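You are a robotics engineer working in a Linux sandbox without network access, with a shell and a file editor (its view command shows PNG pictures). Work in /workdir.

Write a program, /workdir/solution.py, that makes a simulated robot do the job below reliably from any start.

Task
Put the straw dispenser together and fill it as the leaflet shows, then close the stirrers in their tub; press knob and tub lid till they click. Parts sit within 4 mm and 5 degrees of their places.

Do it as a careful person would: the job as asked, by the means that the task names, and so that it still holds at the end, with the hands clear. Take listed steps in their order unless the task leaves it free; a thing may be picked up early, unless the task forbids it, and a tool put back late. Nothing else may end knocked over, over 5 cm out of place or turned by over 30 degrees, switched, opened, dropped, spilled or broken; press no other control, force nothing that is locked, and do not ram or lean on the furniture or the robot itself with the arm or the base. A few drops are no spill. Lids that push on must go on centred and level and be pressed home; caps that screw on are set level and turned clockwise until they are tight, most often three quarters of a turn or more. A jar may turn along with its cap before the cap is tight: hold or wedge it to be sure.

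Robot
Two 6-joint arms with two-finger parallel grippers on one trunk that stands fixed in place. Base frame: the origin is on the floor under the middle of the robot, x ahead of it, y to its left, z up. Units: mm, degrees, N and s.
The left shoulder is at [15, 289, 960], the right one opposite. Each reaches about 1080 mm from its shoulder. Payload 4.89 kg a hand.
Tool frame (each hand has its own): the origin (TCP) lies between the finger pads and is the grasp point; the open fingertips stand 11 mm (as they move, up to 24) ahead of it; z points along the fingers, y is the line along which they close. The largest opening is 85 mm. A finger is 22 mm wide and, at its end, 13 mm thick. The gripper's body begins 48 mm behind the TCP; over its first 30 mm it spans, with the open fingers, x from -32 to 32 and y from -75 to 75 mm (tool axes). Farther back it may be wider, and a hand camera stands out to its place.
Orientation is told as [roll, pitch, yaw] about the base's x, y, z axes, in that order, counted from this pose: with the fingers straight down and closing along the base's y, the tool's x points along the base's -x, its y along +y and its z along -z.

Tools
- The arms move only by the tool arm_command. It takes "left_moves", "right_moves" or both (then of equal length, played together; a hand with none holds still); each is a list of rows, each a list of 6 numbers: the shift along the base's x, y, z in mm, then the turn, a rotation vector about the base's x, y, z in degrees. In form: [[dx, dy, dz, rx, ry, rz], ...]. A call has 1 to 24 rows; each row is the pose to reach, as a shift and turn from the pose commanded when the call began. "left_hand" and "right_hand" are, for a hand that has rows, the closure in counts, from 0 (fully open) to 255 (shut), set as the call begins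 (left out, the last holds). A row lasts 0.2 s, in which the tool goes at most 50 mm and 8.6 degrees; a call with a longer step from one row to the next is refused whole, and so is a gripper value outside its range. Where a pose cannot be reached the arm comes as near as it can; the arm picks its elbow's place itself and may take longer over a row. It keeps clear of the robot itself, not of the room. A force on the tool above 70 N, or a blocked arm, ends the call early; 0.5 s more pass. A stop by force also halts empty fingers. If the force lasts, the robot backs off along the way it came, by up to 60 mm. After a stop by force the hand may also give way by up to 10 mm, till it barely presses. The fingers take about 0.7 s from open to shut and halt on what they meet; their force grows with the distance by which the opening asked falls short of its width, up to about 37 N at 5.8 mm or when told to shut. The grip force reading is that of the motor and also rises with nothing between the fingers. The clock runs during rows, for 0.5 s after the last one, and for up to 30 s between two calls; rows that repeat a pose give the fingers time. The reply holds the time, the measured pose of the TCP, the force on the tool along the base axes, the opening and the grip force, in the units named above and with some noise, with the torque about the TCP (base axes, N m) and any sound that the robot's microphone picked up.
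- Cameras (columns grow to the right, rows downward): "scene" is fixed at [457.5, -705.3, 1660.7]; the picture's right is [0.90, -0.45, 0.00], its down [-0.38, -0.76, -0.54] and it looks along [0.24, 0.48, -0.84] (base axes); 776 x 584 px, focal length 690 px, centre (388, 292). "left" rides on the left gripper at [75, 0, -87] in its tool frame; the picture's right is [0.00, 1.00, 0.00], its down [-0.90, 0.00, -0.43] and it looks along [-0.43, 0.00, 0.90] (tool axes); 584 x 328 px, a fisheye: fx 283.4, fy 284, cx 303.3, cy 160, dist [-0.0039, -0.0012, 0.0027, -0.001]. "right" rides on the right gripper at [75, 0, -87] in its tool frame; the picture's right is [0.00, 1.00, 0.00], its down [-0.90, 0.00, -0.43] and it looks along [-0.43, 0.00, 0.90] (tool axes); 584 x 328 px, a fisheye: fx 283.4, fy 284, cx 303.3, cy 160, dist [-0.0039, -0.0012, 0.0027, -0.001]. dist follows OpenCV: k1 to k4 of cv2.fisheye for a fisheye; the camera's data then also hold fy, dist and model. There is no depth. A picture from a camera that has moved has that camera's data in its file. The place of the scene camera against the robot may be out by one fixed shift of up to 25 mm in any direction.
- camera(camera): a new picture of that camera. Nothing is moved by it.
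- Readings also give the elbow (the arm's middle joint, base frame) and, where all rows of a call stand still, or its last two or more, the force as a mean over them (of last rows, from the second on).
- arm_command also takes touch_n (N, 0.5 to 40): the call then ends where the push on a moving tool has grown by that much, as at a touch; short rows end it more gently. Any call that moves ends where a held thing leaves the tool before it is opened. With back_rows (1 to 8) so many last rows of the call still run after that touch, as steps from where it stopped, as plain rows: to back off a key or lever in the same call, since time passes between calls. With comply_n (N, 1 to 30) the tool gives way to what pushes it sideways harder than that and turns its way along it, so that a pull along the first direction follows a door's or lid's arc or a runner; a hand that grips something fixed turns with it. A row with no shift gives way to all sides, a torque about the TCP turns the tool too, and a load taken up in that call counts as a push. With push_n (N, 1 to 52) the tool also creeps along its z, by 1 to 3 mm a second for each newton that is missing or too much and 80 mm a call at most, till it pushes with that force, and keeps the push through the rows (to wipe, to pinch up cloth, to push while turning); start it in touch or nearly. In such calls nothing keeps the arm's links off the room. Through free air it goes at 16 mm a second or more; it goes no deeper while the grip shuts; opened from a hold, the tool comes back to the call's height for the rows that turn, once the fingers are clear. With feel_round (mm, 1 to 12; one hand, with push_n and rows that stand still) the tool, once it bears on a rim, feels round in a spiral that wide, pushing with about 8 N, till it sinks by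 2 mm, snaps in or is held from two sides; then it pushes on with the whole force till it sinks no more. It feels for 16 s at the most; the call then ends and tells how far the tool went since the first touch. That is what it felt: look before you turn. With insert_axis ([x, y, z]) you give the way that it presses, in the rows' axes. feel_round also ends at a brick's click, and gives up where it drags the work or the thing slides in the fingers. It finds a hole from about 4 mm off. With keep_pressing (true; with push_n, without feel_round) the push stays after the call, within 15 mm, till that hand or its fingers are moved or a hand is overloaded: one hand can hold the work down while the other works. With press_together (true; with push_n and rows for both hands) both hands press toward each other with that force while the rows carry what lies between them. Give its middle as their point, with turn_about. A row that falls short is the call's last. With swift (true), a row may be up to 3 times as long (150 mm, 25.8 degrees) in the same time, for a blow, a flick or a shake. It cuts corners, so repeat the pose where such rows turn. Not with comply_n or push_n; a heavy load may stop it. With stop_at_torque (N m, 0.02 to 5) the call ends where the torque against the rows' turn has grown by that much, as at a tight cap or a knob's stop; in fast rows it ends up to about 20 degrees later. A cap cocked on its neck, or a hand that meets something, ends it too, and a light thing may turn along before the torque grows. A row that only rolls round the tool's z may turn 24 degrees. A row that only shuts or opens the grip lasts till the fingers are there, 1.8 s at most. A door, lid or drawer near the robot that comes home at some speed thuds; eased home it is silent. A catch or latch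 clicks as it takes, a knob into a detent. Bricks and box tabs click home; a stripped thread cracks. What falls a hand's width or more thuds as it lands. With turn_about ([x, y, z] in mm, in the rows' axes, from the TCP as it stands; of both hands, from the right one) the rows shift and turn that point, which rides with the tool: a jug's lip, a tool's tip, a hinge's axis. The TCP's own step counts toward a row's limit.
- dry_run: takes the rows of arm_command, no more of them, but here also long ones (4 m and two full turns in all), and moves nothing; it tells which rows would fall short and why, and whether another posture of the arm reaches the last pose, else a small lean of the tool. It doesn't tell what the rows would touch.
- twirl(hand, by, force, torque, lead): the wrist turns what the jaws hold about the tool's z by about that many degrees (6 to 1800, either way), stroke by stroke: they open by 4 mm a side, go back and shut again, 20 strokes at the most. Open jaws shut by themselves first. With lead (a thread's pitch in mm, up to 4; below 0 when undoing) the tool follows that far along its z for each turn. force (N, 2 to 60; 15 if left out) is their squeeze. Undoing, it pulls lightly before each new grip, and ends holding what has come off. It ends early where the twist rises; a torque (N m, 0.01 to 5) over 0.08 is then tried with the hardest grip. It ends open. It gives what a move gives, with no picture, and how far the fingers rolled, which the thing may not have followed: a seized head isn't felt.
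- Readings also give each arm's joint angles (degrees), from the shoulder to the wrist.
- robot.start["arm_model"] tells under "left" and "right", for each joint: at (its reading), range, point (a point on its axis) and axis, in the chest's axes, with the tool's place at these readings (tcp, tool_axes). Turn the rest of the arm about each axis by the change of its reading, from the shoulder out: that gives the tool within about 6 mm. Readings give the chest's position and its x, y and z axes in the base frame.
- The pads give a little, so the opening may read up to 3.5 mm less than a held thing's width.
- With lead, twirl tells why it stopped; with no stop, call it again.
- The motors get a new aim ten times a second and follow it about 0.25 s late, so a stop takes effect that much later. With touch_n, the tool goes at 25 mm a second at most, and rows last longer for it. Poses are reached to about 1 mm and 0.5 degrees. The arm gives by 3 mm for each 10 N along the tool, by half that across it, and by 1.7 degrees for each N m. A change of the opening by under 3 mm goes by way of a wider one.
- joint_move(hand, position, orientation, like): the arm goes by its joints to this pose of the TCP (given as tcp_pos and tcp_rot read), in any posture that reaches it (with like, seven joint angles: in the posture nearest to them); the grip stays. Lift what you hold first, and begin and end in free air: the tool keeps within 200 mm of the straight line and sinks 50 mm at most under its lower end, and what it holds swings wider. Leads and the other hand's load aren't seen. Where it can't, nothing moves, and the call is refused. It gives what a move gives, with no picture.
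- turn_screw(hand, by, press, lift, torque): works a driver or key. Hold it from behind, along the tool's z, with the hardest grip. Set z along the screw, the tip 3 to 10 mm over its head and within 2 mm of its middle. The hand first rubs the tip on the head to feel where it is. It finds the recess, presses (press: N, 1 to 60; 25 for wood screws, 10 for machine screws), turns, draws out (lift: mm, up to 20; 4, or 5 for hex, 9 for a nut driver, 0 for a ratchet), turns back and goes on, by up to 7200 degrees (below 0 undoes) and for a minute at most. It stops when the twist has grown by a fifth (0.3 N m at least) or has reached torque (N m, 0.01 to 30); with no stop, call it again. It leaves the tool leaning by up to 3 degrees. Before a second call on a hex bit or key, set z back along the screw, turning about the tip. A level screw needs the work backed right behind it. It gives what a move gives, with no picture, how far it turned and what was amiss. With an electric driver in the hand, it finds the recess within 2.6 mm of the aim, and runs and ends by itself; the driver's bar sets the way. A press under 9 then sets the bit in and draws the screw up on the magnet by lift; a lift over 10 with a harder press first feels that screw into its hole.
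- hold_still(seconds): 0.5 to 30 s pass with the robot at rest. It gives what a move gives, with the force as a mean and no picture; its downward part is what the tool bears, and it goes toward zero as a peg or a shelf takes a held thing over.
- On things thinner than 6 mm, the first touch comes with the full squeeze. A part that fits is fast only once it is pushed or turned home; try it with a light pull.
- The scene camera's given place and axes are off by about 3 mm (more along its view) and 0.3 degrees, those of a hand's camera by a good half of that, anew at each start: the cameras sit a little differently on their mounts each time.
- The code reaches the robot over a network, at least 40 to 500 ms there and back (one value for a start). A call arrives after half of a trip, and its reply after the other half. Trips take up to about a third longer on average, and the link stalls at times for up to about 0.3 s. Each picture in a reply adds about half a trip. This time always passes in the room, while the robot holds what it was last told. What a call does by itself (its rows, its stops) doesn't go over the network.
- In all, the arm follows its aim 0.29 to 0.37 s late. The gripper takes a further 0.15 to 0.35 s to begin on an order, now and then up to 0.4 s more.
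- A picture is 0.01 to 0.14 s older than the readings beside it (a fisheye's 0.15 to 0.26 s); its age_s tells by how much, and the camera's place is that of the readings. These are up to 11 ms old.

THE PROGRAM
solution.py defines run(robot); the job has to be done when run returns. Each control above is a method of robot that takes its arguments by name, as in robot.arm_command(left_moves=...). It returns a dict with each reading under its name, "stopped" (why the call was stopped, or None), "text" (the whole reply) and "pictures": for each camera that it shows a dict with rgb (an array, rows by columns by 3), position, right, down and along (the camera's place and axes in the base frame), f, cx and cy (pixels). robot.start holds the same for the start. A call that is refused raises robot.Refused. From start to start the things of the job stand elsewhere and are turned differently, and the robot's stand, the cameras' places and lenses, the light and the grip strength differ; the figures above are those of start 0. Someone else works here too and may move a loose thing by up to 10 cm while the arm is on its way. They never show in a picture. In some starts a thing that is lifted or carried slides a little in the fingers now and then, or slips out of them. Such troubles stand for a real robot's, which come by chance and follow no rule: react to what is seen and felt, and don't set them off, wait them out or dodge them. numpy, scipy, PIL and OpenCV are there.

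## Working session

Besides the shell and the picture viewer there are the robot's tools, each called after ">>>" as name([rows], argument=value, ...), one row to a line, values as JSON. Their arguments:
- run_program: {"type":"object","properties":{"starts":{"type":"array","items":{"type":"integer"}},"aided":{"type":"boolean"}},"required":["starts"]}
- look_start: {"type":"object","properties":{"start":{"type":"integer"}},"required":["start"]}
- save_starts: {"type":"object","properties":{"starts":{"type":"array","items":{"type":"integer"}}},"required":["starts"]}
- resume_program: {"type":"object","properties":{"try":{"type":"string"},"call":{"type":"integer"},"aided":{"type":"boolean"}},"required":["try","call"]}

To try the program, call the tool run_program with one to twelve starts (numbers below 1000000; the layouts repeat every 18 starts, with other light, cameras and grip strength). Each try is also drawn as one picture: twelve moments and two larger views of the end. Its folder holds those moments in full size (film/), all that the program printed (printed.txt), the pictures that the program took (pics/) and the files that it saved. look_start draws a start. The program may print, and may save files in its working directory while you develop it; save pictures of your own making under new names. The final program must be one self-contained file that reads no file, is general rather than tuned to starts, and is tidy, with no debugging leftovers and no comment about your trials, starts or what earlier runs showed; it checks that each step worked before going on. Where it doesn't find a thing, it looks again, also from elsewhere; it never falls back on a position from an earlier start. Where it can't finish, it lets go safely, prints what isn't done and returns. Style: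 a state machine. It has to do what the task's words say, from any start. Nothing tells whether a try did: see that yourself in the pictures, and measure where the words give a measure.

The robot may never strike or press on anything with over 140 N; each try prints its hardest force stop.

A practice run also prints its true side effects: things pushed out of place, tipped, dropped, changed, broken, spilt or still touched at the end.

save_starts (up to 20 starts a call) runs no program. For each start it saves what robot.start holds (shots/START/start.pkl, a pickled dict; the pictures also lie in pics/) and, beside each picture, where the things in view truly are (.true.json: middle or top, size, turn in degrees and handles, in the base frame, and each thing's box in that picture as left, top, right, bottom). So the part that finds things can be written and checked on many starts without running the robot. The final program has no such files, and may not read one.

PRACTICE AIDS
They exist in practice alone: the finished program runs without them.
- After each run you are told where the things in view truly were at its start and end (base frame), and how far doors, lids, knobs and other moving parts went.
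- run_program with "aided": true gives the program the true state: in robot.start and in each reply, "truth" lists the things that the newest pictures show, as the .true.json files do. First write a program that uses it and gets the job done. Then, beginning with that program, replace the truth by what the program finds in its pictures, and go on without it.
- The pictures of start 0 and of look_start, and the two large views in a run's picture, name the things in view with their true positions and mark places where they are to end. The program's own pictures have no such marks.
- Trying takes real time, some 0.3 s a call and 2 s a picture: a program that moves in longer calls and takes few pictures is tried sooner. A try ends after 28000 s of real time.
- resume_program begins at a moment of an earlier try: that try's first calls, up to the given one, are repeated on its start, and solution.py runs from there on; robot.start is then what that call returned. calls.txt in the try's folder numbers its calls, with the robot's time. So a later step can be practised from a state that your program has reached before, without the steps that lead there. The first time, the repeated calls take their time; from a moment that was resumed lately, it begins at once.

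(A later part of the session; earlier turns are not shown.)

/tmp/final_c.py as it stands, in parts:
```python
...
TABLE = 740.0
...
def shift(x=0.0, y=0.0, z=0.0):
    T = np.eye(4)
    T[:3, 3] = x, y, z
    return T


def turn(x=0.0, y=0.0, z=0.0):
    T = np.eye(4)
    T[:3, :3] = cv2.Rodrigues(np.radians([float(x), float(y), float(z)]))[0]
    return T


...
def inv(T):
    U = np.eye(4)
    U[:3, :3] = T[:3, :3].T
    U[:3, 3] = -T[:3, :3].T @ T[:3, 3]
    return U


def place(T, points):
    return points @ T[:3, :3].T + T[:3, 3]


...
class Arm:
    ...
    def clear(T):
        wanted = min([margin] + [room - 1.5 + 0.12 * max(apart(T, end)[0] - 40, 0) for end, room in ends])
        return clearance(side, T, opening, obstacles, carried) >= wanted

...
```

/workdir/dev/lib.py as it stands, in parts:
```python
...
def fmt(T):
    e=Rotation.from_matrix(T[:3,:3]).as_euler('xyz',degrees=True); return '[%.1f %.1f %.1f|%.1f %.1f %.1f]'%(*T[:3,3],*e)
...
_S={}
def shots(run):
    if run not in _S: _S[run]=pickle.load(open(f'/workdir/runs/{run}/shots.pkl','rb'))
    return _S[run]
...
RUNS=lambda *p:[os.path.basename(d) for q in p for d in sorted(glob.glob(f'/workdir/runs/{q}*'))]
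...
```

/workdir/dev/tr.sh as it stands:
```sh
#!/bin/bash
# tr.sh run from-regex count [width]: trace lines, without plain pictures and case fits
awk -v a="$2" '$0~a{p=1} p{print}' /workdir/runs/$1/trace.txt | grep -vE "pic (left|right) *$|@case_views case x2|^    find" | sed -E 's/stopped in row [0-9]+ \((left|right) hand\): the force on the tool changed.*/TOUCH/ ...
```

```bash
cd /workdir; cp /tmp/final_c.py solution.py; dev/tr.sh 046_start3012 '== locate knob' 42 165; echo; dev/tr.sh 046_start3019 '== align knob' 12 165; echo;  dev/tr.sh 046_start3014 '== align knob' 12 165
```

```text
== locate knob n99 t242
 102 pic right T-lying [ 2.4 -0.3 2.4] yaw 91 tilt 90
 pin_down@locate knob x2 d[-0.2 -3.4 1.4|0.0 0.2 1.2] share 0.94
 plan right 31 [7.1 0.0 19.4|0.0 12.0 0.0] 0 
== pick knob n104 t256
 105 t261 r15 [312.7 -128.5 86.7|-0.2 12.1 3.5] F[-0.4 -0. -0. ] M[-2 0 2] o44.0 g0.1
 106 pic right T-lying [2.7 3.1 1.1] yaw 90 tilt 90
 pick knob x1 d[0.0 5.1 0.1|0 0.0 -0.1] share 0.93
 pick knob x3 d[0.0 0 0.5|0 0.0 -0.3] share 0.70
 107 t263 r3 [312.9 -128.5 87.6|-0.2 12.1 3.6] F[-0.3 0.1 -0.8] M[ 0 3 -1] o44.0 g0.1
 108 t264 r3 [313.7 -128.1 87.5|-0.2 12.1 3.5] F[ 0.6 0.4 -0.3] M[-3 -1 -1] o44.0 g0.0
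 109 t266 r3 [312.5 -127.9 87.6|0.3 12.0 3.3] F[-0.5 0.4 0.2] M[ 2 -1 1] o44.0 g0.2
 110 t269 r12T [302.4 -127.8 45.0|0.3 12.0 3.3] F[ 1. -0.2 -0.9] M[ 1 -2 1] o44.0 g0.2
 111 t270 r3 [302.5 -126.5 46.2|0.6 12.0 3.3] F[-0.2 3.1 1.8] M[9 2 1] o28.9 g21.2
 112 t272 r7 [296.2 -128.4 57.9|0.3 0.0 3.2] F[-0.3 -0.3 0.5] M[-1 2 -3] o28.9 g22.1
== carry knob n112 t272
 113 t276 r16 [155.1 0.4 47.6|0 0 -0.2] F[-0.3 0.4 -0.6] M[-1 0 -1] o28.9 g21.9
== align knob n113 t276
 114 pic right T-inhand [ 2.7 -0.5 0.4] yaw 90 tilt 90
 115 t281 l17 [-35.8 -204.2 183.2|0 -45.9 47.3] F[0.1 0. 0.5] M[3 5 0] o85.1 g0.1
 116 pic left T-inhand [ 2.7 -0.5 0.3] yaw 90 tilt 90
 117 t286 r3 [155.4 0.9 47.2|0.1 -0.3 -0.1] F[-0.1 -0.5 0.1] M[0 2 2] o28.9 g21.2
 118 t287 r3 [155.8 0.3 46.4|0.2 0.1 -0.1] F[-0.2 0.4 0.2] M[-2 -1 4] o28.9 g22.0
 slid [-1.3 1.7 1.2|-0.2 -0.3 0.1] obs [-36.9 -203.3 183.4|0 -45.9 47.1]
== insert knob n118 t287
 119 t289 r8T [144.0 0.2 46.5|0.2 -0.3 -0.2] F[ 0.2 -0.2 0.2] M[ 0 -1 3] o28.9 g21.7 TOUCH
!! TROUBLE it caught 11.9 mm short of its seat
== recover knob n119 t289
 120 t290 r4 [156.2 -0.5 46.2|-0.2 0.0 -0.2] F[-0.1 -0. -1.1] M[-1 4 5] o28.9 g21.9
== carry knob n120 t290
 121 pic right T-inhand [ 1.2 -1.4 1.8] yaw 92 tilt 90
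 123 t295 r3 [156.9 -0.6 46.8|0.3 0.4 -0.2] F[-0.5 0.8 0.1] M[-1 -4 0] o28.9 g21.6
 124 t296 r3 [156.3 -0.1 46.8|-0.1 0.0 0.2] F[ 0. -0.1 0.1] M[-1 -1 0] o28.9 g21.3
 slid [-0.1 1.0 0.4|-0.1 0.7 0.4] obs [-34.4 -203.5 183.4|0 -45.9 47.5]
== insert knob n124 t296
 125 t298 r8T [142.6 0.2 47.2|-0.1 -0.4 0.0] F[-0.2 -0. -1.2] M[ 2 -4 -3] o28.9 g21.8 TOUCH
!! TROUBLE it caught 10.4 mm short of its seat
== recover knob n125 t298
 126 t299 r4 [156.7 0.2 47.0|-0.1 -0.5 0.0] F[-0.2 1.4 0.2] M[-1 -1 -1] o28.9 g21.4
== carry knob n126 t299
 127 pic right T-inhand [ 1.8 -2.8 2.9] yaw 87 tilt 89
 case_views case x1 d[-1.7 -0.8 0.4|0.0 0.1 0.1] share 0.76

== align knob n158 t422
 159 pic right T-inhand [ 0. -0.2 -0.3] yaw 90 tilt 90
 160 t428 l20 [-62.5 -179.5 183.3|-0.2 -46.1 38.8] F[-0.3 0.3 0.3] M[-2 2 0] o85.3 g0.1
 161 pic left T-inhand [ 0.1 -0.1 -0.4] yaw 90 tilt 90
 162 t432 r3 [154.7 -0.4 46.6|0.2 -0.3 0.1] F[-0.3 -0. -0.8] M[2 0 0] o28.9 g29.3
 163 t434 r3 [155.9 0.1 46.0|-0.1 0.2 0.1] F[-0.3 0.8 -0.4] M[ 1 0 -3] o28.9 g29.2
 slid [0.2 -0.3 0.7|0.0 -0.2 -0.1] obs [-62.6 -179.9 183.4|-0.2 -46.1 38.8]
== insert knob n163 t434
 164 t436 r8T [131.6 0.6 45.8|0 -0.3 0.2] F[ 2.1 -0.5 -0.6] M[ 0 -3 -1] o28.9 g28.0 heard: snap TOUCH
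== release knob n164 t436
 165 t438 r3 [131.5 0.6 45.7|0 -0.2 0.1] F[ 0.5 -0.5 0.7] M[ 0 0 -2] o38.4 g0.1
 166 t440 r7 [148.6 1.0 109.9|0 12.0 0.0] F[-0.9 -0.8 -0.2] M[-2 1 0] o38.4 g0.1

== align knob n160 t396
 161 pic right T-inhand [ 0.3 0.3 -0.4] yaw 92 tilt 91
 162 t402 l18 [-71.3 -164.6 183.5|0.2 -45.6 36.4] F[-0.5 0.4 -0.6] M[ 1 0 -1] o85.4 g0.1
 163 pic left T-inhand [ 0.3 0.2 -0.6] yaw 92 tilt 91
 164 t405 r3 [155.8 0.1 46.5|-0.1 0.1 0.0] F[-0.4 -0.2 -0.3] M[-1 -1 1] o29.1 g21.3
 slid [-0.6 -0.9 2.0|0.1 1.3 0.2] obs [-71.3 -164.8 183.5|0.2 -45.6 36.6]
== insert knob n164 t405
 165 t408 r8T [131.4 -0.3 46.3|0 -0.1 0] F[ 0.9 1.5 -0.8] M[4 0 1] o29.1 g21.8 heard: snap TOUCH
== release knob n165 t408
 166 t409 r3 [131.5 -0.3 46.3|0 -0.1 -0.1] F[0.4 0.7 0.5] M[-2 -1 -2] o38.5 g0.1
 167 t412 r7 [145.6 0.6 112.9|0.1 10.6 0.1] F[ 0.1 -0.3 0.5] M[-1 -2 0] o38.5 g0.2
== tick_off knob n167 t412
```

```bash
cd /workdir; export OMP_NUM_THREADS=1; for r in 046_start3012 046_start3019 046_start3014; do echo "## $r"; grep -E "find case|@gauge|^== (choose|arrange)" runs/$r/trace.txt | head -14 | cut -c1-140 | grep -v "^=="; done; cat > /tmp/m1.py <<'E'
exec(open('/workdir/dev/lib.py').read())
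for run in RUNS('046','043','042','040'):
    S=shots(run); m={}
    for n,D in S.items(): m[D['side']]=D['mount']
    print(run,'R',m['right'],'L',m['left']); _S.clear()
E
python /tmp/m1.py
```

```text
## 046_start3012
    find case [767.5 -62.2 740.0|0.0 -0.0 -91.8]0.76 [636.3 -48.4 740.0|-0.0 0.0 -90.2]0.19
    refine@gauge case x3 d[0.5 1.6 -0.0|-0.0 0.0 0.2] share 0.79 merit 515
    refine@gauge case x3 d[0.2 -0.3 -0.0|-0.0 -0.0 -0.3] share 0.76 merit 480
    refine@gauge case x3 d[-0.7 -1.3 -0.0|0.0 0.0 0.4] share 0.70 merit 395
    refine@gauge case x3 d[-1.2 -1.4 -0.0|0.0 0.0 -0.2] share 0.71 merit 427
## 046_start3019
    find case [619.1 -110.4 740.0|0.0 -0.0 -53.6]0.81 [517.1 -295.5 740.0|-0.0 0.0 91.4]0.25
    refine@gauge case x3 d[0.3 1.7 0.0|0.0 0.0 -0.3] share 0.72 merit 436
    refine@gauge case x3 d[-1.0 -0.0 0.0|0.0 0.0 0.2] share 0.80 merit 531
    refine@gauge case x3 d[1.2 -1.3 0.0|-0.0 -0.0 -0.1] share 0.71 merit 422
    refine@gauge case x3 d[-0.7 0.4 0.0|0.0 0.0 0.1] share 0.74 merit 463
    find case [619.2 -109.5 740.0|0.0 -0.0 -53.7]0.78 [517.0 -292.8 740.0|0.0 0.0 91.1]0.26
## 046_start3014
    find case [707.3 -1.6 740.0|0.0 -0.0 -15.2]0.82 [466.6 -186.1 740.0|0.0 -0.0 86.4]0.24
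    refine@gauge case x3 d[2.1 -0.6 -0.0|0.0 0.0 0.1] share 0.72 merit 431
    refine@gauge case x3 d[-1.3 1.1 -0.0|0.0 0.0 0.1] share 0.80 merit 541
    refine@gauge case x3 d[-0.5 0.6 0.0|-0.0 -0.0 -0.2] share 0.84 merit 589
    refine@gauge case x3 d[-0.8 -0.8 0.0|-0.0 0.0 0.2] share 0.78 merit 503
    refine@gauge case x3 d[-0.7 -1.1 0.0|-0.0 0.0 -0.1] share 0.85 merit 597
    refine@gauge case x3 d[-0.0 -0.0 0.0|-0.0 0.0 0.0] share 0.79 merit 513
    find case [671.9 -40.9 740.0|-0.0 -0.0 -51.2]0.81 [450.4 -221.2 740.0|-0.0 0.0 91.3]0.25
046_start3012 R [ 0.97 -0.22 -2.96  0.08 -0.06  0.02] L [-0.89  1.04 -0.73  0.07  0.01  0.14]
046_start3014 R [ 2.56  1.09 -0.3  -0.03 -0.25 -0.06] L [-0.61  1.23  2.21  0.38 -0.01 -0.14]
046_start3019 R [ 0.93  0.57  1.39  0.07 -0.01  0.08] L [ 1.02  0.12  1.89  0.2   0.07 -0.01]
043_start182 R [ 2.01  0.43 -1.79  0.    0.06  0.05] L [0.19 1.28 0.76 0.21 0.1  0.06]
043_start185 R [-0.14 -0.48  0.21 -0.18  0.11  0.25] L [ 0.15  0.38  1.23 -0.31  0.09 -0.12]
043_start191 R [ 0.48 -1.35 -0.41  0.04 -0.2   0.13] L [ 1.02 -1.53  1.24 -0.14 -0.03  0.08]
043_start196 R [ 1.85 -0.97  0.56 -0.1   0.09 -0.11] L [ 1.21 -2.02  1.37 -0.02 -0.03 -0.12]
042_start1001 R [-0.77  0.78 -3.41 -0.1  -0.25  0.07] L [ 0.22 -1.    2.2   0.07 -0.21  0.18]
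042_start1006 R [-2.08  0.76  4.32  0.09  0.08  0.24] L [ 2.21  1.31 -4.59 -0.05  0.06 -0.11]
042_start1011 R [ 1.71 -0.12 -2.59 -0.23 -0.13  0.01] L [ 0.66  0.09  3.54 -0.06 -0.05  0.09]
040_start162 R [-0.28 -1.44  2.23  0.19 -0.1   0.08] L [-0.72 -1.11  1.33  0.06  0.05  0.02]
040_start163 R [ 1.8  -1.03  0.8   0.24 -0.23  0.2 ] L [ 2.98  0.24 -0.06  0.38 -0.02 -0.06]
040_start165 R [ 1.37 -1.43 -0.61 -0.14 -0.04  0.13] L [-0.62  1.12  0.38  0.04  0.06 -0.11]
040_start166 R [ 1.78 -1.66  0.57 -0.16 -0.22  0.15] L [ 0.74  0.98  1.24  0.19 -0.01  0.11]
040_start168 R [ 0.3   0.43 -0.48  0.07 -0.06  0.12] L [ 1.33  2.31 -0.53  0.36 -0.11  0.16]
040_start171 R [0.04 0.9  2.3  0.12 0.07 0.09] L [ 1.8  -0.61  0.69  0.14 -0.03 -0.21]
040_start172 R [ 0.03  0.8   1.5   0.15 -0.08  0.25] L [-0.29  0.32 -1.12  0.15 -0.1   0.05]
040_start174 R [-0.41  1.66  0.82  0.13  0.13  0.19] L [-0.9   0.64  1.5   0.3  -0.08  0.25]
040_start175 R [ 0.35 -0.22 -1.6   0.14  0.08 -0.1 ] L [ 0.68 -1.35  2.89  0.   -0.02 -0.09]
040_start177 R [ 0.54  1.56 -2.93  0.12  0.02  0.06] L [-0.45  0.34 -0.31  0.2   0.01  0.03]
040_start178 R [-0.24  0.12 -2.95  0.02 -0.08 -0.03] L [-0.04 -1.51  1.22  0.   -0.03 -0.19]
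040_start179 R [ 1.91  0.69 -1.5  -0.16  0.02  0.1 ] L [-0.6   0.59  0.22 -0.01 -0.06  0.26]
```

```bash
cd /workdir; export OMP_NUM_THREADS=1; cat > /tmp/m2.py <<'E'
exec(open('/workdir/dev/lib.py').read())
def tcase(D):
    t=[t for t in D['truth'] if t['name']=='dispenser case']
    if t: t=t[0]; return shift(*t['centre'][:2],TABLE)@turn(z=t['yaw'])@shift(43.75,0.7,0)
for run in sys.argv[1:]:
    S=shots(run); print(run)
    for n,D in S.items():
        if D['truth'] and D['state'] in('align','check','choose') and D['side']=='right' and tcase(D) is not None:
            C=tcase(D); o=f"{n} {D['state']} {D['name']} est case in true {fmt(inv(C)@D['poses']['case'])}"
            for t in D['truth']:
                if D['name']=='knob' and ('knob' in t['name'] or 'grooved' in t['name']): o+=f" {t['name'][-4:]} {place(inv(C),np.array(t['centre']))}"
            print(o)
print([t for t in D['truth'] if 'case' in t['name']])
E
python /tmp/m2.py 046_start3012
```

```text
046_start3012
32 choose trough est case in true [-0.8 0.6 -0.0|-0.0 -0.0 0.1]
34 choose trough est case in true [-0.8 0.6 -0.0|-0.0 -0.0 0.1]
36 choose trough est case in true [-0.8 0.6 -0.0|-0.0 -0.0 0.1]
48 align trough est case in true [-2.6 -2.1 -0.0|0.0 -0.0 0.3]
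55 align trough est case in true [-2.4 -1.0 -0.0|0.0 -0.0 0.5]
69 check trough est case in true [-1.1 0.3 -0.0|0.0 0.0 0.3]
85 align roller est case in true [-0.6 0.7 -0.0|0.0 0.0 0.2]
98 check roller est case in true [-0.8 1.1 -0.0|0.0 0.0 -0.3]
114 align knob est case in true [-1.5 2.1 -0.0|0.0 0.0 -0.3] ller [ 6.22  1.04 44.  ] knob [156.3    1.28  48.  ]
121 align knob est case in true [-0.1 1.3 -0.0|0.0 0.0 -0.1] ller [ 4.22  0.98 44.  ] knob [157.37  -0.68  48.  ]
127 align knob est case in true [2.0 1.4 -0.0|0.0 0.0 -0.5] ller [ 4.22  0.98 44.  ] knob [160.44  -2.58  50.  ]
133 align knob est case in true [4.4 0.5 -0.0|0.0 0.0 -0.6] ller [ 4.26 -0.02 44.  ] knob [162.47  -3.5   47.  ]
[{'name': 'dispenser case', 'centre': [770.0, -12.0, 802.0], 'size': [330.0, 126.0, 125.0], 'yaw': -92.0, 'tilt': 0, 'foot_top_z': [740.0, 865.0]}]
```

```bash
cd /workdir && wc -l src/*.py && cat src/50_cell.py src/60_parts.py
```

```text
   94 src/10_geom.py
  373 src/20_shapes.py
  329 src/30_vision.py
  158 src/40_arm.py
  194 src/50_cell.py
  257 src/60_parts.py
  509 src/70_job.py
 1914 total


# ---------------------------------------------------------------- the room and ways through it

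TABLE_TOP = box((300, -1200, 600), (1500, 1200, TABLE))
TRUNK = box((-250, -130, 0), (100, 130, 1100))
ROOM = [TABLE_TOP, TRUNK]
BOARDS = ["board 1", "board 2"]             # the right one and the left one
PLANKS = BOARDS + ["case"]                  # what a part may lie on, besides the table
NEIGHBOURS = {"board 1": box((-200, -800, 0), (500, -330, 230)),        # beyond the boards stand other people's things
              "board 2": box((-200, 330, 0), (500, 800, 230))}
GRIP_PLAY = (2, 1, 1, 0.5, 0.7, 1)          # how far a held thing may be off, in the tool's frame
GRIP_LEEWAY = (7, 1, 7, 0.5, 7, 1)          # and how far once it has slid
OVER_ALL = TABLE + 142          # nothing loose on the table is taller


def shape_of(name):
    return SHAPES.get(name) or SHAPES[name.split()[0]]


def solids_at(poses):
    return [solid for name, T in poses.items() for solid in moved(T, shape_of(name).solids)]


def shoulder(side):
    return place(MIRRORS[side], SHOULDER)


def strain(side, T):
    """A cost for being far from the shoulder, or near the end of the arm's reach or of the wrist's roll."""
    q = joints_for(side, T)
    if q is None:
        return np.inf
    return 2 * max(0, 32 - q[2]) + max(0, abs(q[5]) - 155) + 0.01 * norm(T[:3, 3] - shoulder(side))


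def within_reach(side, T, inwards=0):
    """Joint angles for the pose drawn towards the shoulder, at least by the given way, till it is in easy reach."""
    towards = unit((shoulder(side) - T[:3, 3]) * [1, 1, 0])
    for way in range(inwards, inwards + 300, 10):
        q = joints_for(side, shift(*way * towards) @ T)
        if q is not None and (q[2] > 22 or way == 0):
            return q
    return None


def clearance(side, T, opening, obstacles, carried=()):
    q = joints_for(side, T)
    if q is None:
        return -99.0
    return gap(moved(T, hand_solids(round(opening)) + list(carried)) + arm_solids(side, q), obstacles)


def route(side, start, goal, opening, obstacles, carried=(), floor=OVER_ALL, margin=16):
    """Poses that lead up, across and down to the goal, no higher than need be; None if there is no way."""
    ends = [(T, clearance(side, T, opening, obstacles, carried)) for T in (start, goal)]

    def clear(T):
        wanted = min([margin] + [room - 1.5 + 0.12 * max(apart(T, end)[0] - 40, 0) for end, room in ends])
        return clearance(side, T, opening, obstacles, carried) >= wanted

    if joints_for(side, goal) is None:
        return None
    lowest = min(start[2, 3], goal[2, 3])
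    if norm((goal - start)[:2, 3]) > 90:
        hanging = max(T[2, 3] - wire(moved(T, hand_solids(0)[:1] + list(carried)), 500)[:, 2].min() for T, _ in ends)
        lowest = max(lowest, floor + hanging)
    for level, inwards in sorted(itertools.product(range(0, 400, 20), (0, 60, 130, 220)), key=sum):
        a, b = (within_reach(side, raised(T, max(0, lowest + level - T[2, 3])), inwards) for T, _ in ends)
        if a is None or b is None:
            continue
        across = np.linspace(a, b, int(np.abs((b - a) * [3, 3, 2, 1, 1, 1]).max() / 8) + 2)
        path = [arm_frames(side, q)[-1] for q in across] + [goal]
        if all(clear(T) for T in paced([start] + path, 25)[::-1]):
            return path
    return None


class Cell:
    """The robot, what is known about the things around it, and moves that keep clear of them."""

    def __init__(self, robot):
        self.robot, self.readings = robot, robot.start
        self.arms = {side: Arm(self, side) for side in MIRRORS}
        self.poses = {}             # things on the table, in the base frame
        self.fitted = {}            # parts that are in place, in the case's frame
        self.snags = []             # tool poses on the way to which the fingers met something
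        self.clicked = False        # whether the part in turn has clicked home

    def call(self, name, **arguments):
        try:
            self.readings = getattr(self.robot, name)(**arguments)
        except self.robot.Refused as refusal:
            raise Trouble(f"a call was refused: {refusal}") from refusal
        self.clicked |= bool(re.search("heard:.*(click|snap)", self.readings["text"]))
        return self.readings

    def other(self, arm):
        return next(other for other in self.arms.values() if other is not arm)

    def solids(self, *without):
        things = dict(self.poses)
        if "case" in things:
            things.update({name: things["case"] @ T for name, T in self.fitted.items()})
        solids = solids_at({name: T for name, T in things.items() if name not in without})
        return solids + [(things[name] @ frame, half) for name, (frame, half) in NEIGHBOURS.items() if name in things]

    def blockers(self, *names):
        """What may hide these things from a camera, besides what is in them."""
        return self.solids(*names, *BOARDS, *(self.fitted if "case" in names else ()))

    def shape(self, name):
        """A thing's shape, with what it may lie on; that of the case is partly hidden by what has been put into it."""
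        shape = copy.copy(shape_of(name))
        shape.planks = [moved(T, SHAPES[under].solids)[0] for under, T in self.poses.items() if under in PLANKS]
        if name == "case":
            shape.hiders = shape.hiders + solids_at(self.fitted)
        return shape

    def obstacles(self, arm):
        other = self.other(arm)
        return self.solids() + ROOM + other.solids + moved(other.tool, other.carried)

    def route(self, arm, goal, width=None, margin=16):
        """A way that is clear both for the fingers as they are and as they will be."""
        floor = TABLE if arm.load == "case" else OVER_ALL
        opening = width or arm.opening
        fingers = hand_solids(round(arm.opening))[:10] if abs(opening - arm.opening) > 2 else []
        return route(arm.side, arm.aim, goal, opening, self.obstacles(arm), arm.carried + fingers, floor, margin)

    def travel(self, arm, goal, width=None):
        path = self.route(arm, goal, width) or self.route(arm, goal, width, margin=6)
        if path is None:
            raise Trouble(f"no clear way for the {arm.side} arm")
        pace = (18, 4) if arm.load == "case" else (36, 6.5) if arm.load else (48, 8.2)
        arm.follow(path, *pace, width, rest=2)
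        if not arm.load:
            arm.aim = stepped(arm.aim, 0.3 * step_between(arm.aim, arm.tool))

    def park(self, arm):
        goal = shift(*place(MIRRORS[arm.side], np.array([480.0, -480, 1060])))
        if apart(arm.aim, goal)[0] > 20:
            self.travel(arm, goal @ turn(z=np.clip(heading(arm.aim @ DOWN), -100, 100)) @ DOWN)

    def view(self, arm, point, yaw, height, aside=0.0):
        """A picture of a point, taken with the TCP about that high over it and the picture's width across yaw."""
        self.park(self.other(arm))
        obstacles = self.obstacles(arm)
        outwards = np.cross(unit((point - shoulder(arm.side)) * [1, 1, 0]), Z)
        options = []
        for tilt, higher, extra in itertools.product((0, 15, 30, 45), (0, 40, 90, 150), range(-135, 181, 45)):
            sight = shift(*point) @ turn(*tilt * outwards) @ turn(z=yaw + extra)
            T = sight @ shift(15 + aside, 0, height + higher) @ DOWN
            q = joints_for(arm.side, T)
            if q is not None and q[2] > 20:
                cost = 2 * tilt + higher + 80 * abs(np.sin(np.radians(extra))) + 0.2 * np.abs(q - arm.joints).max()
                options.append((cost, T))
        for _, T in sorted(options, key=lambda option: option[0]):
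            if clearance(arm.side, T, 85, obstacles) > 20 and self.route(arm, T, 85):
                self.travel(arm, T, 85)
                return arm.look()
        raise Trouble(f"the {arm.side} hand has no view of that place")

    def stand_by(self, holder, own_view, stops):
        """Bring the other hand to where its camera adds most to the holder's own view of its load,
        clear of the poses that the holder will pass. Returns whether there is such a place."""
        arm, shape, T = self.other(holder), shape_of(holder.load), holder.held
        obstacles, blockers = self.obstacles(arm), self.blockers() + holder.solids
        for U in stops:
            q = joints_for(holder.side, U)
            obstacles += moved(U, hand_solids(85) + holder.carried) + ([] if q is None else arm_solids(holder.side, q))

        def information(view):
            rows = view.edges(shape, T, blockers if view is not own_view else ())
            leverage = view.leverage(rows, holder.tool)
            return leverage.T @ leverage

        known = information(own_view) + np.diag(1 / np.square(GRIP_LEEWAY))
        corners = place(inv(holder.grasp), shape.corners)
        weights = np.r_[1, 1, 1, np.radians(norm(np.cross(corners[:, None], np.eye(3))).max(0))] ** 2
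        camera, options = place(inv(arm.open_view.tool), arm.open_view.frame[:3, 3]), []
        for yaw, tilt, distance in itertools.product(range(0, 360, 15), (45, 58, 70), (270, 340, 420)):
            sight = shift(*place(T, shape.middle)) @ turn(z=yaw) @ turn(y=-tilt) @ shift(z=distance)
            U = sight @ turn(y=24) @ DOWN @ shift(*-camera)
            if strain(arm.side, U) < 30 and clearance(arm.side, U, 85, obstacles) > 28:
                view = arm.open_view.displaced(U @ inv(arm.open_view.tool))
                view.others = []
                doubt = np.sqrt(np.diag(np.linalg.inv(known + information(view))) @ weights)
                options.append((doubt + 0.04 * strain(arm.side, U), U))
        for _, U in sorted(options, key=lambda option: option[0])[:12]:
            if self.route(arm, U, 85):
                self.travel(arm, U, 85)
                return True
        return False


# ---------------------------------------------------------------- how the parts are held and where they go

class Part:
    """width, opening: between the fingers while it is held, and while they come down around it.
    holds: (cost, place and attitude of the grip in the part's frame, how far the fingertips reach past it).
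    seat: its place in the case's frame. entry: where it comes from. push: the force that tells it has arrived.
    nudge: by how much the aim is varied when it catches. drop: how far above its seat it may be let go.
    rest: where it comes to lie, if not at its seat. slack: how far from there it may be found.
    shows: the share of its outline that has to be seen there. room: its play at each end, if nothing guides it."""

    def __init__(self, width, opening, holds, seat=None, entry=Z, push=6, nudge=1.5, drop=0, squeeze=12, loosen=14,
                 rest=None, slack=(4, 4, 4, 5, 5, 5), shows=0.55, clicks=False, dip=None, room=0):
        self.width, self.opening, self.squeeze, self.loosen, self.dip = width, opening, squeeze, loosen, dip
        self.holds = sorted(((cost, T @ DOWN @ shift(z=depth - fingertip(width))) for cost, T, depth in holds),
                            key=lambda hold: hold[0])
        self.seat, self.entry, self.push, self.nudge, self.drop = seat, np.array(entry, float), push, nudge, drop
        self.rest, self.slack = seat if rest is None else rest, np.array(slack, float)
        self.shows, self.clicks, self.room = shows, clicks, room

    def fills(self, opening):
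        """Whether fingers that have shut to this opening have it between them."""
        return max(self.width - 4.5, self.width - self.squeeze + 1, 0.35 * self.width) < opening < self.width + 2.5


# How a long part that barely fits is threaded in: its height over its seat and its pitch while one end feels for the
# side of the case, how far it feels, how far from that side it then keeps, and the force that tells of a catch.
Dip = collections.namedtuple("Dip", "height pitch reach play force")


def round_holds(height, depth, leans):
    return [(1.5 * abs(a), shift(z=height) @ turn(z=yaw) @ turn(y=a), depth)
            for yaw in range(0, 360, 30) for a in leans]


def spare_holds(height, depth, leans):
    """Slanting holds, by which a toppled part is taken up."""
    return [(100 + cost / 2, T, depth) for cost, T, _ in round_holds(height, depth, leans + tuple(-a for a in leans))]


def edge_holds(places, depth, leans):
    """Holds on an edge that runs along x; the hand may lean along it."""
    return [(cost + abs(a), shift(*point) @ turn(z=yaw) @ turn(y=a), depth - 0.1 * abs(a))
            for cost, point, yaws in places for yaw in yaws for a in leans]


BOTH = (0, 180)
RING = shift(-173, 13, 8)
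PARTS = {
    "case": Part(4, 26, edge_holds([(0, (-19, 53.8, 124.5), BOTH)], 38, (0, -15, 15)), np.eye(4), (0, 0, 18), push=16,
                 loosen=18),
    "trough": Part(3, 24, edge_holds([(0.3 * abs(abs(x) - 30), (x, -27.5, 12), [180 * (x > 0)])
                                      for x in (-60, -30, 30, 60)]
                                     + [(12, (x, -27.5, 12), BOTH) for x in (-30, 0, 30)], 6, (0, -15, 15, -30, 30)),
                   shift(0, -57, 8) @ turn(x=5) @ shift(y=29), (0, 0, 128), push=5, nudge=(3.5, 1.2), loosen=12,
                   rest=shift(0, -30.5, 8), room=8),
    "roller": Part(30, 39, [(15 - cant + abs(a), shift(-28 * way) @ turn(x=cant) @ turn(z=90 - 90 * way) @ turn(y=a), 6)
                            for cant in (15, 8, 0) for way in (1, -1) for a in (0, -15, 15)],
                   shift(z=44.5), (0, 0, 101), push=12, nudge=0.4, drop=28, loosen=5, shows=0.3,
                   dip=Dip(81.8, 2.5, 2, 0.2, 12)),
    "knob": Part(30, 44, [(a ** 2 / 16 + yaw / 20 + abs(cant),
                           shift(x) @ turn(x=cant) @ turn(y=a) @ turn(z=yaw), depth)
                          for x, a, depth in ((3, 12, 3.9), (3, 20, 2.4), (3, 50, 3), (-3, -45, 3))
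                          for yaw in BOTH for cant in (0, -12, 12, -22, 22)],
                 shift(132, 0, 46), (24, 0, 0), push=8, nudge=1, loosen=8, rest=shift(131.5, 0, 45), clicks=True),
    "window": Part(6, 26, edge_holds([(0, (-25, 0, 77.5), [0]), (0, (25, 0, 77.5), [180])], 18, (0, -15, 15)),
                   shift(0, -17.6, 40.6), (0, 0, 92), push=8, nudge=0.8, loosen=10, shows=0.4,
                   dip=Dip(87.2, 3.5, 4, 1.3, 2.2)),
    "straw": Part(10, 19, [(cost + abs(a), shift(-15 * way) @ turn(z=90 - 90 * way) @ turn(y=a), depth - 0.19 * abs(a))
                           for cost, depth in ((0, 5), (10, 3.5)) for way in (1, -1) for a in (0, -12, 12)],
                  shift(0, 18, 104), (0, 0, 38), push=4, squeeze=4, loosen=8, rest=shift(0, 10, 62),
                  slack=(14, 36, 20, 5, 8, 12), shows=0.15),
    "cover": Part(24, 50, [(cost + 25 * abs(np.cos(np.radians(heading(T)))), T, depth)
                           for cost, T, depth in round_holds(40.5, 9, (0, -15, 15, -25, 25))],
                  shift(0, 13.5, 113.5), (0, 0, 24), nudge=2),
    "tub": Part(50, 72, round_holds(104, 14, (0, -15, 15)) + spare_holds(98, 8, (30, 45, 60, 75)), RING, (0, 0, 42),
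                push=5, squeeze=5, rest=RING @ shift(z=-1.5)),
    "bundle": Part(24, 46, round_holds(108, 8, (0, -12, 12)) + spare_holds(102, 2.5, (45, 58)),
                   RING @ shift(z=4), (0, 0, 124), push=4, drop=34, loosen=6, slack=(16, 16, 5, 12, 12, 5)),
    "lid": Part(59, 76, round_holds(6, 3.5, (0,)), RING @ shift(-1, -0.3, 111), (0, 0, 20), push=28, nudge=1,
                clicks=True),
}
# Holds by which a fallen part is taken up as it lies, to be passed to the other hand.
RESCUES = {
    "window": Part(83, 85, [(abs(x), shift(x, 0, 41.5) @ turn(x=90) @ turn(z=yaw), -3)
                            for x in (-60, -40, -20, 20, 40, 60) for yaw in BOTH]),
    "cover": Part(2, 22, [(cost, turn(x=180) @ T, depth) for cost, T, depth in
                          edge_holds([(abs(x), (x, 45, 0), BOTH) for x in (-25, 0, 25)], 10, (0, -15, 15, -30, 30))]),
}
# From a hold across the window to where one finger is beside its bar.
SIDLE = shift(z=89) @ turn(x=-9) @ shift(z=-84)
MEETING = shift(640, 0, 1030)
STRAWS = ["straw 1", "straw 2", "straw 3", "straw 4"]
ORDER = ["trough", "roller", "knob", "window", *STRAWS, "cover", "tub", "bundle", "lid"]
APPROACH, RETREAT = shift(z=-45), shift(z=-80)


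def part_of(name):
    return PARTS[name.split()[0]]


def seating(part, side, hold, case, obstacles):
    """The cost of setting a part in with this hold, and how far above its seat the hand has to let go."""
    seated = case @ part.seat @ hold
    entry = case @ shift(*part.entry) @ part.seat @ hold
    cost = max(strain(side, T) for T in (seated, entry, seated @ APPROACH))
    from_above = part.entry[2] > 0 or joints_for(side, raised(entry, 80)) is not None
    if cost < np.inf and from_above and clearance(side, entry, part.width, obstacles) > 4:
        for drop in range(0, part.drop + 1, 2):
            T = raised(seated, drop)
            room = min(clearance(side, U, part.width + part.loosen, obstacles) for U in (T, T @ APPROACH))
            if room > 1.5:
                return cost + drop + 3 * max(0, 8 - room), drop
    return np.inf, None


def picking(part, side, T, obstacles, snags):
    """The cost of taking hold of a part with the tool at T, and how far the fingers can open there."""
    cost = max(strain(side, U) for U in (T, T @ APPROACH, raised(T, 30)))
    cost += 200 * sum(norm((U - T)[:3, 3]) < 10 and abs(U[:3, 1] @ T[:3, 1]) > 0.8 for U in snags)
    for narrow, opening in enumerate((part.opening, part.width + 8, part.width + 4.5)) if cost < np.inf else ():
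        room = min(clearance(side, U, opening, obstacles) for U in (T, T @ APPROACH))
        if room > 0.8 - 0.5 * narrow:
            return cost + 4 * max(0, 8 - room) + 40 * narrow, opening
        if room < -0.5 * (opening - part.width):
            break
    return np.inf, None


def slant(shape, T, hold):
    """A cost for coming at a toppled part aslant, or for reaching under a round one into its cradle."""
    if shape.toppled(T):
        return 0.5 * lean(T @ hold @ DOWN)
    return 200 * abs((T @ hold)[2, 1]) if shape.rolls else 0


Plan = collections.namedtuple("Plan", "cost side pose hold opening drop home then", defaults=[None] * 7)


def plan(cell, name, case, gone=(), part=None):
    """The easiest way to take a part from where it lies to its seat in a case at the given pose."""
    part, shape, best = part or part_of(name), shape_of(name), Plan(np.inf)
    obstacles = cell.solids(name, *gone) + ROOM
    twins, known = shape.twins(cell.poses[name]), {}
    for (cost, hold), side in itertools.product(part.holds, MIRRORS):
        if cost >= best.cost:
            break
        takes = []
        for T in twins:
            key = side, ((T @ hold).round(1) + 0).tobytes()
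            if key not in known:
                known[key] = picking(part, side, T @ hold, obstacles, cell.snags)
            if cost + known[key][0] < best.cost:
                takes.append((T, *known[key]))
        seat_cost, drop = seating(part, side, hold, case, obstacles) if takes else (np.inf, None)
        for T, pick_cost, opening in takes if seat_cost < np.inf else ():
            roll = abs(joints_for(side, T @ hold)[5] - joints_for(side, case @ part.seat @ hold)[5])
            total = cost + pick_cost + seat_cost + 0.05 * roll + slant(shape, T, hold)
            best = min(best, Plan(total, side, T, hold, opening, drop), key=lambda option: option.cost)
    return best


def plan_home(cell, name, home):
    """The easiest way to lay a stray part back where it was first seen, to take it from there with another hold."""
    part, shape, plans = copy.copy(part_of(name)), shape_of(name), [Plan(np.inf)]
    part.seat, part.entry, part.drop = np.eye(4), 35 * Z, 0
    if shape.toppled(cell.poses[name]) or apart(cell.poses[name], home)[0] > 10:
        plans += [plan(cell, name, T, part=part)._replace(home=T) for T in (home, home @ turn(z=180))
                  if gap(moved(T, shape.solids), cell.blockers(name)) > 3]
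    return min(plans, key=lambda option: option.cost)


def meeting(shape, take, then, obstacles):
    """The easiest pose of a part in mid-air at which both hands can hold it and come and go; None if there is none."""
    def ease(side, T):
        q = joints_for(side, T)
        return np.inf if q is None or T[2, 2] > 0.15 else strain(side, T) + abs(q[4] - 90) / 3

    spins = Rotation.random(1200, random_state=0).as_rotvec(degrees=True)
    poses = [MEETING @ turn(*spin) @ shift(*-shape.middle) for spin in spins]
    ends = np.eye(4), RETREAT
    costs = [sum(ease(way.side, T @ way.hold @ end) for way in (take, then) for end in ends) for T in poses]
    for T in (poses[k] for k in np.argsort(costs) if costs[k] < np.inf):
        giver = moved(T @ take.hold, hand_solids(85)[10:]) + arm_solids(take.side, joints_for(take.side, T @ take.hold))
        room = [clearance(then.side, T @ then.hold @ end, 50, obstacles + giver) for end in ends]
        if min(gap(giver, obstacles), *room) > 25:
            return T
    return None


def plan_handover(cell, name):
    """A way for one hand to take up a fallen part, and then for the other to take it from there to its seat."""
    part, rescue, shape = part_of(name), RESCUES[name], shape_of(name)
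    obstacles, takes, pairs = cell.solids(name) + ROOM, [], []
    stages = [np.eye(4), SIDLE] if name == "window" else [np.eye(4)]
    for (cost, hold), side, T in itertools.product(rescue.holds, MIRRORS, shape.twins(cell.poses[name])):
        ways = [picking(rescue, side, T @ U @ hold, obstacles, cell.snags) for U in stages]
        if all(opening == rescue.opening for _, opening in ways):
            takes.append(Plan(cost + max(ways)[0], side, T, hold, rescue.opening))
    for (cost, hold), side in itertools.product(part.holds, MIRRORS):
        seat_cost, drop = seating(part, side, hold, cell.poses["case"], obstacles)
        hand = moved(hold, hand_solids(part.opening))
        pairs += [(take.cost + cost + seat_cost, take, Plan(cost + seat_cost, side, None, hold, part.opening, drop))
                  for take in takes if take.side != side and seat_cost < np.inf
                  and gap(moved(take.hold, hand_solids(rescue.opening)), hand) > 12]
    for _, take, then in sorted(pairs, key=lambda pair: pair[0])[:12]:
        T = meeting(shape, take, then, obstacles)
        if T is not None:
            return take._replace(then=then._replace(pose=T))
    return Plan(np.inf)


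def effort(cell, names, case):
    """The cost of fitting these parts, one after the other, with the case at the given pose."""
    standing, cell.poses["case"] = cell.poses["case"], case
    total = 0
    for k in reversed(range(len(names))):
        total += plan(cell, names[k], case, names[:k]).cost if total < np.inf else 0
    cell.poses["case"] = standing
    return total


def stations(cell):
    """Free places for the case between the boards, the likeliest first: knob end to the right, ring to the left."""
    right, left = (cell.poses[name][:3, 3] for name in BOARDS)
    bench = shift(*(right + left) / 2) @ turn(z=heading(cell.poses[BOARDS[0]]))
    shape, others, places = SHAPES["case"], cell.solids("case", *cell.fitted), []
    for x, y, yaw in itertools.product(range(-120, 61, 30), range(-100, 101, 10), range(-180, 180, 10)):
        T = bench @ shift(x, y) @ turn(z=yaw) @ shift(*-shape.middle[:2])
        if place(inv(bench) @ T, shape.corners)[:, 0].min() > -185 and gap(moved(T, shape.solids[:2]), others) > 9:
            turned = apart(T, cell.poses["case"])[1]
            places.append((abs((yaw + 270) % 360 - 180) + 0.5 * turned + 0.2 * abs(x + 60) + 0.3 * abs(y), T))
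    chosen = []
    for _, T in sorted(places, key=lambda option: option[0]):
        if all(sum(apart(T, U) * np.array([1, 2.5])) > 45 for U in chosen):
            chosen.append(T)
            yield T


def best_station(cell, names):
    """Where the case should stand for these parts; None if it is well where it is, with some reach to spare."""
    best, station, tried = effort(cell, names, shift(8) @ cell.poses["case"]) - 100, None, 0
    for T in stations(cell) if best > 30 * len(names) else ():
        move = plan(cell, "case", T, cell.fitted)
        cost = move.cost + effort(cell, names, T) if move.cost < np.inf else np.inf
        if cost < best:
            obstacles = cell.solids("case", *cell.fitted) + ROOM
            path = route(move.side, raised(move.pose @ move.hold, 18), raised(T @ move.hold, 18), 2, obstacles,
                         moved(inv(move.hold), SHAPES["case"].solids), TABLE)
            cost += max(U[2, 3] for U in path) - path[-1][2, 3] if path else np.inf
        if cost < best:
            best, station = cost, T
        tried += 1 if cost < np.inf else 0.1
        if tried > 6 and best < np.inf:
            break
    return station
```

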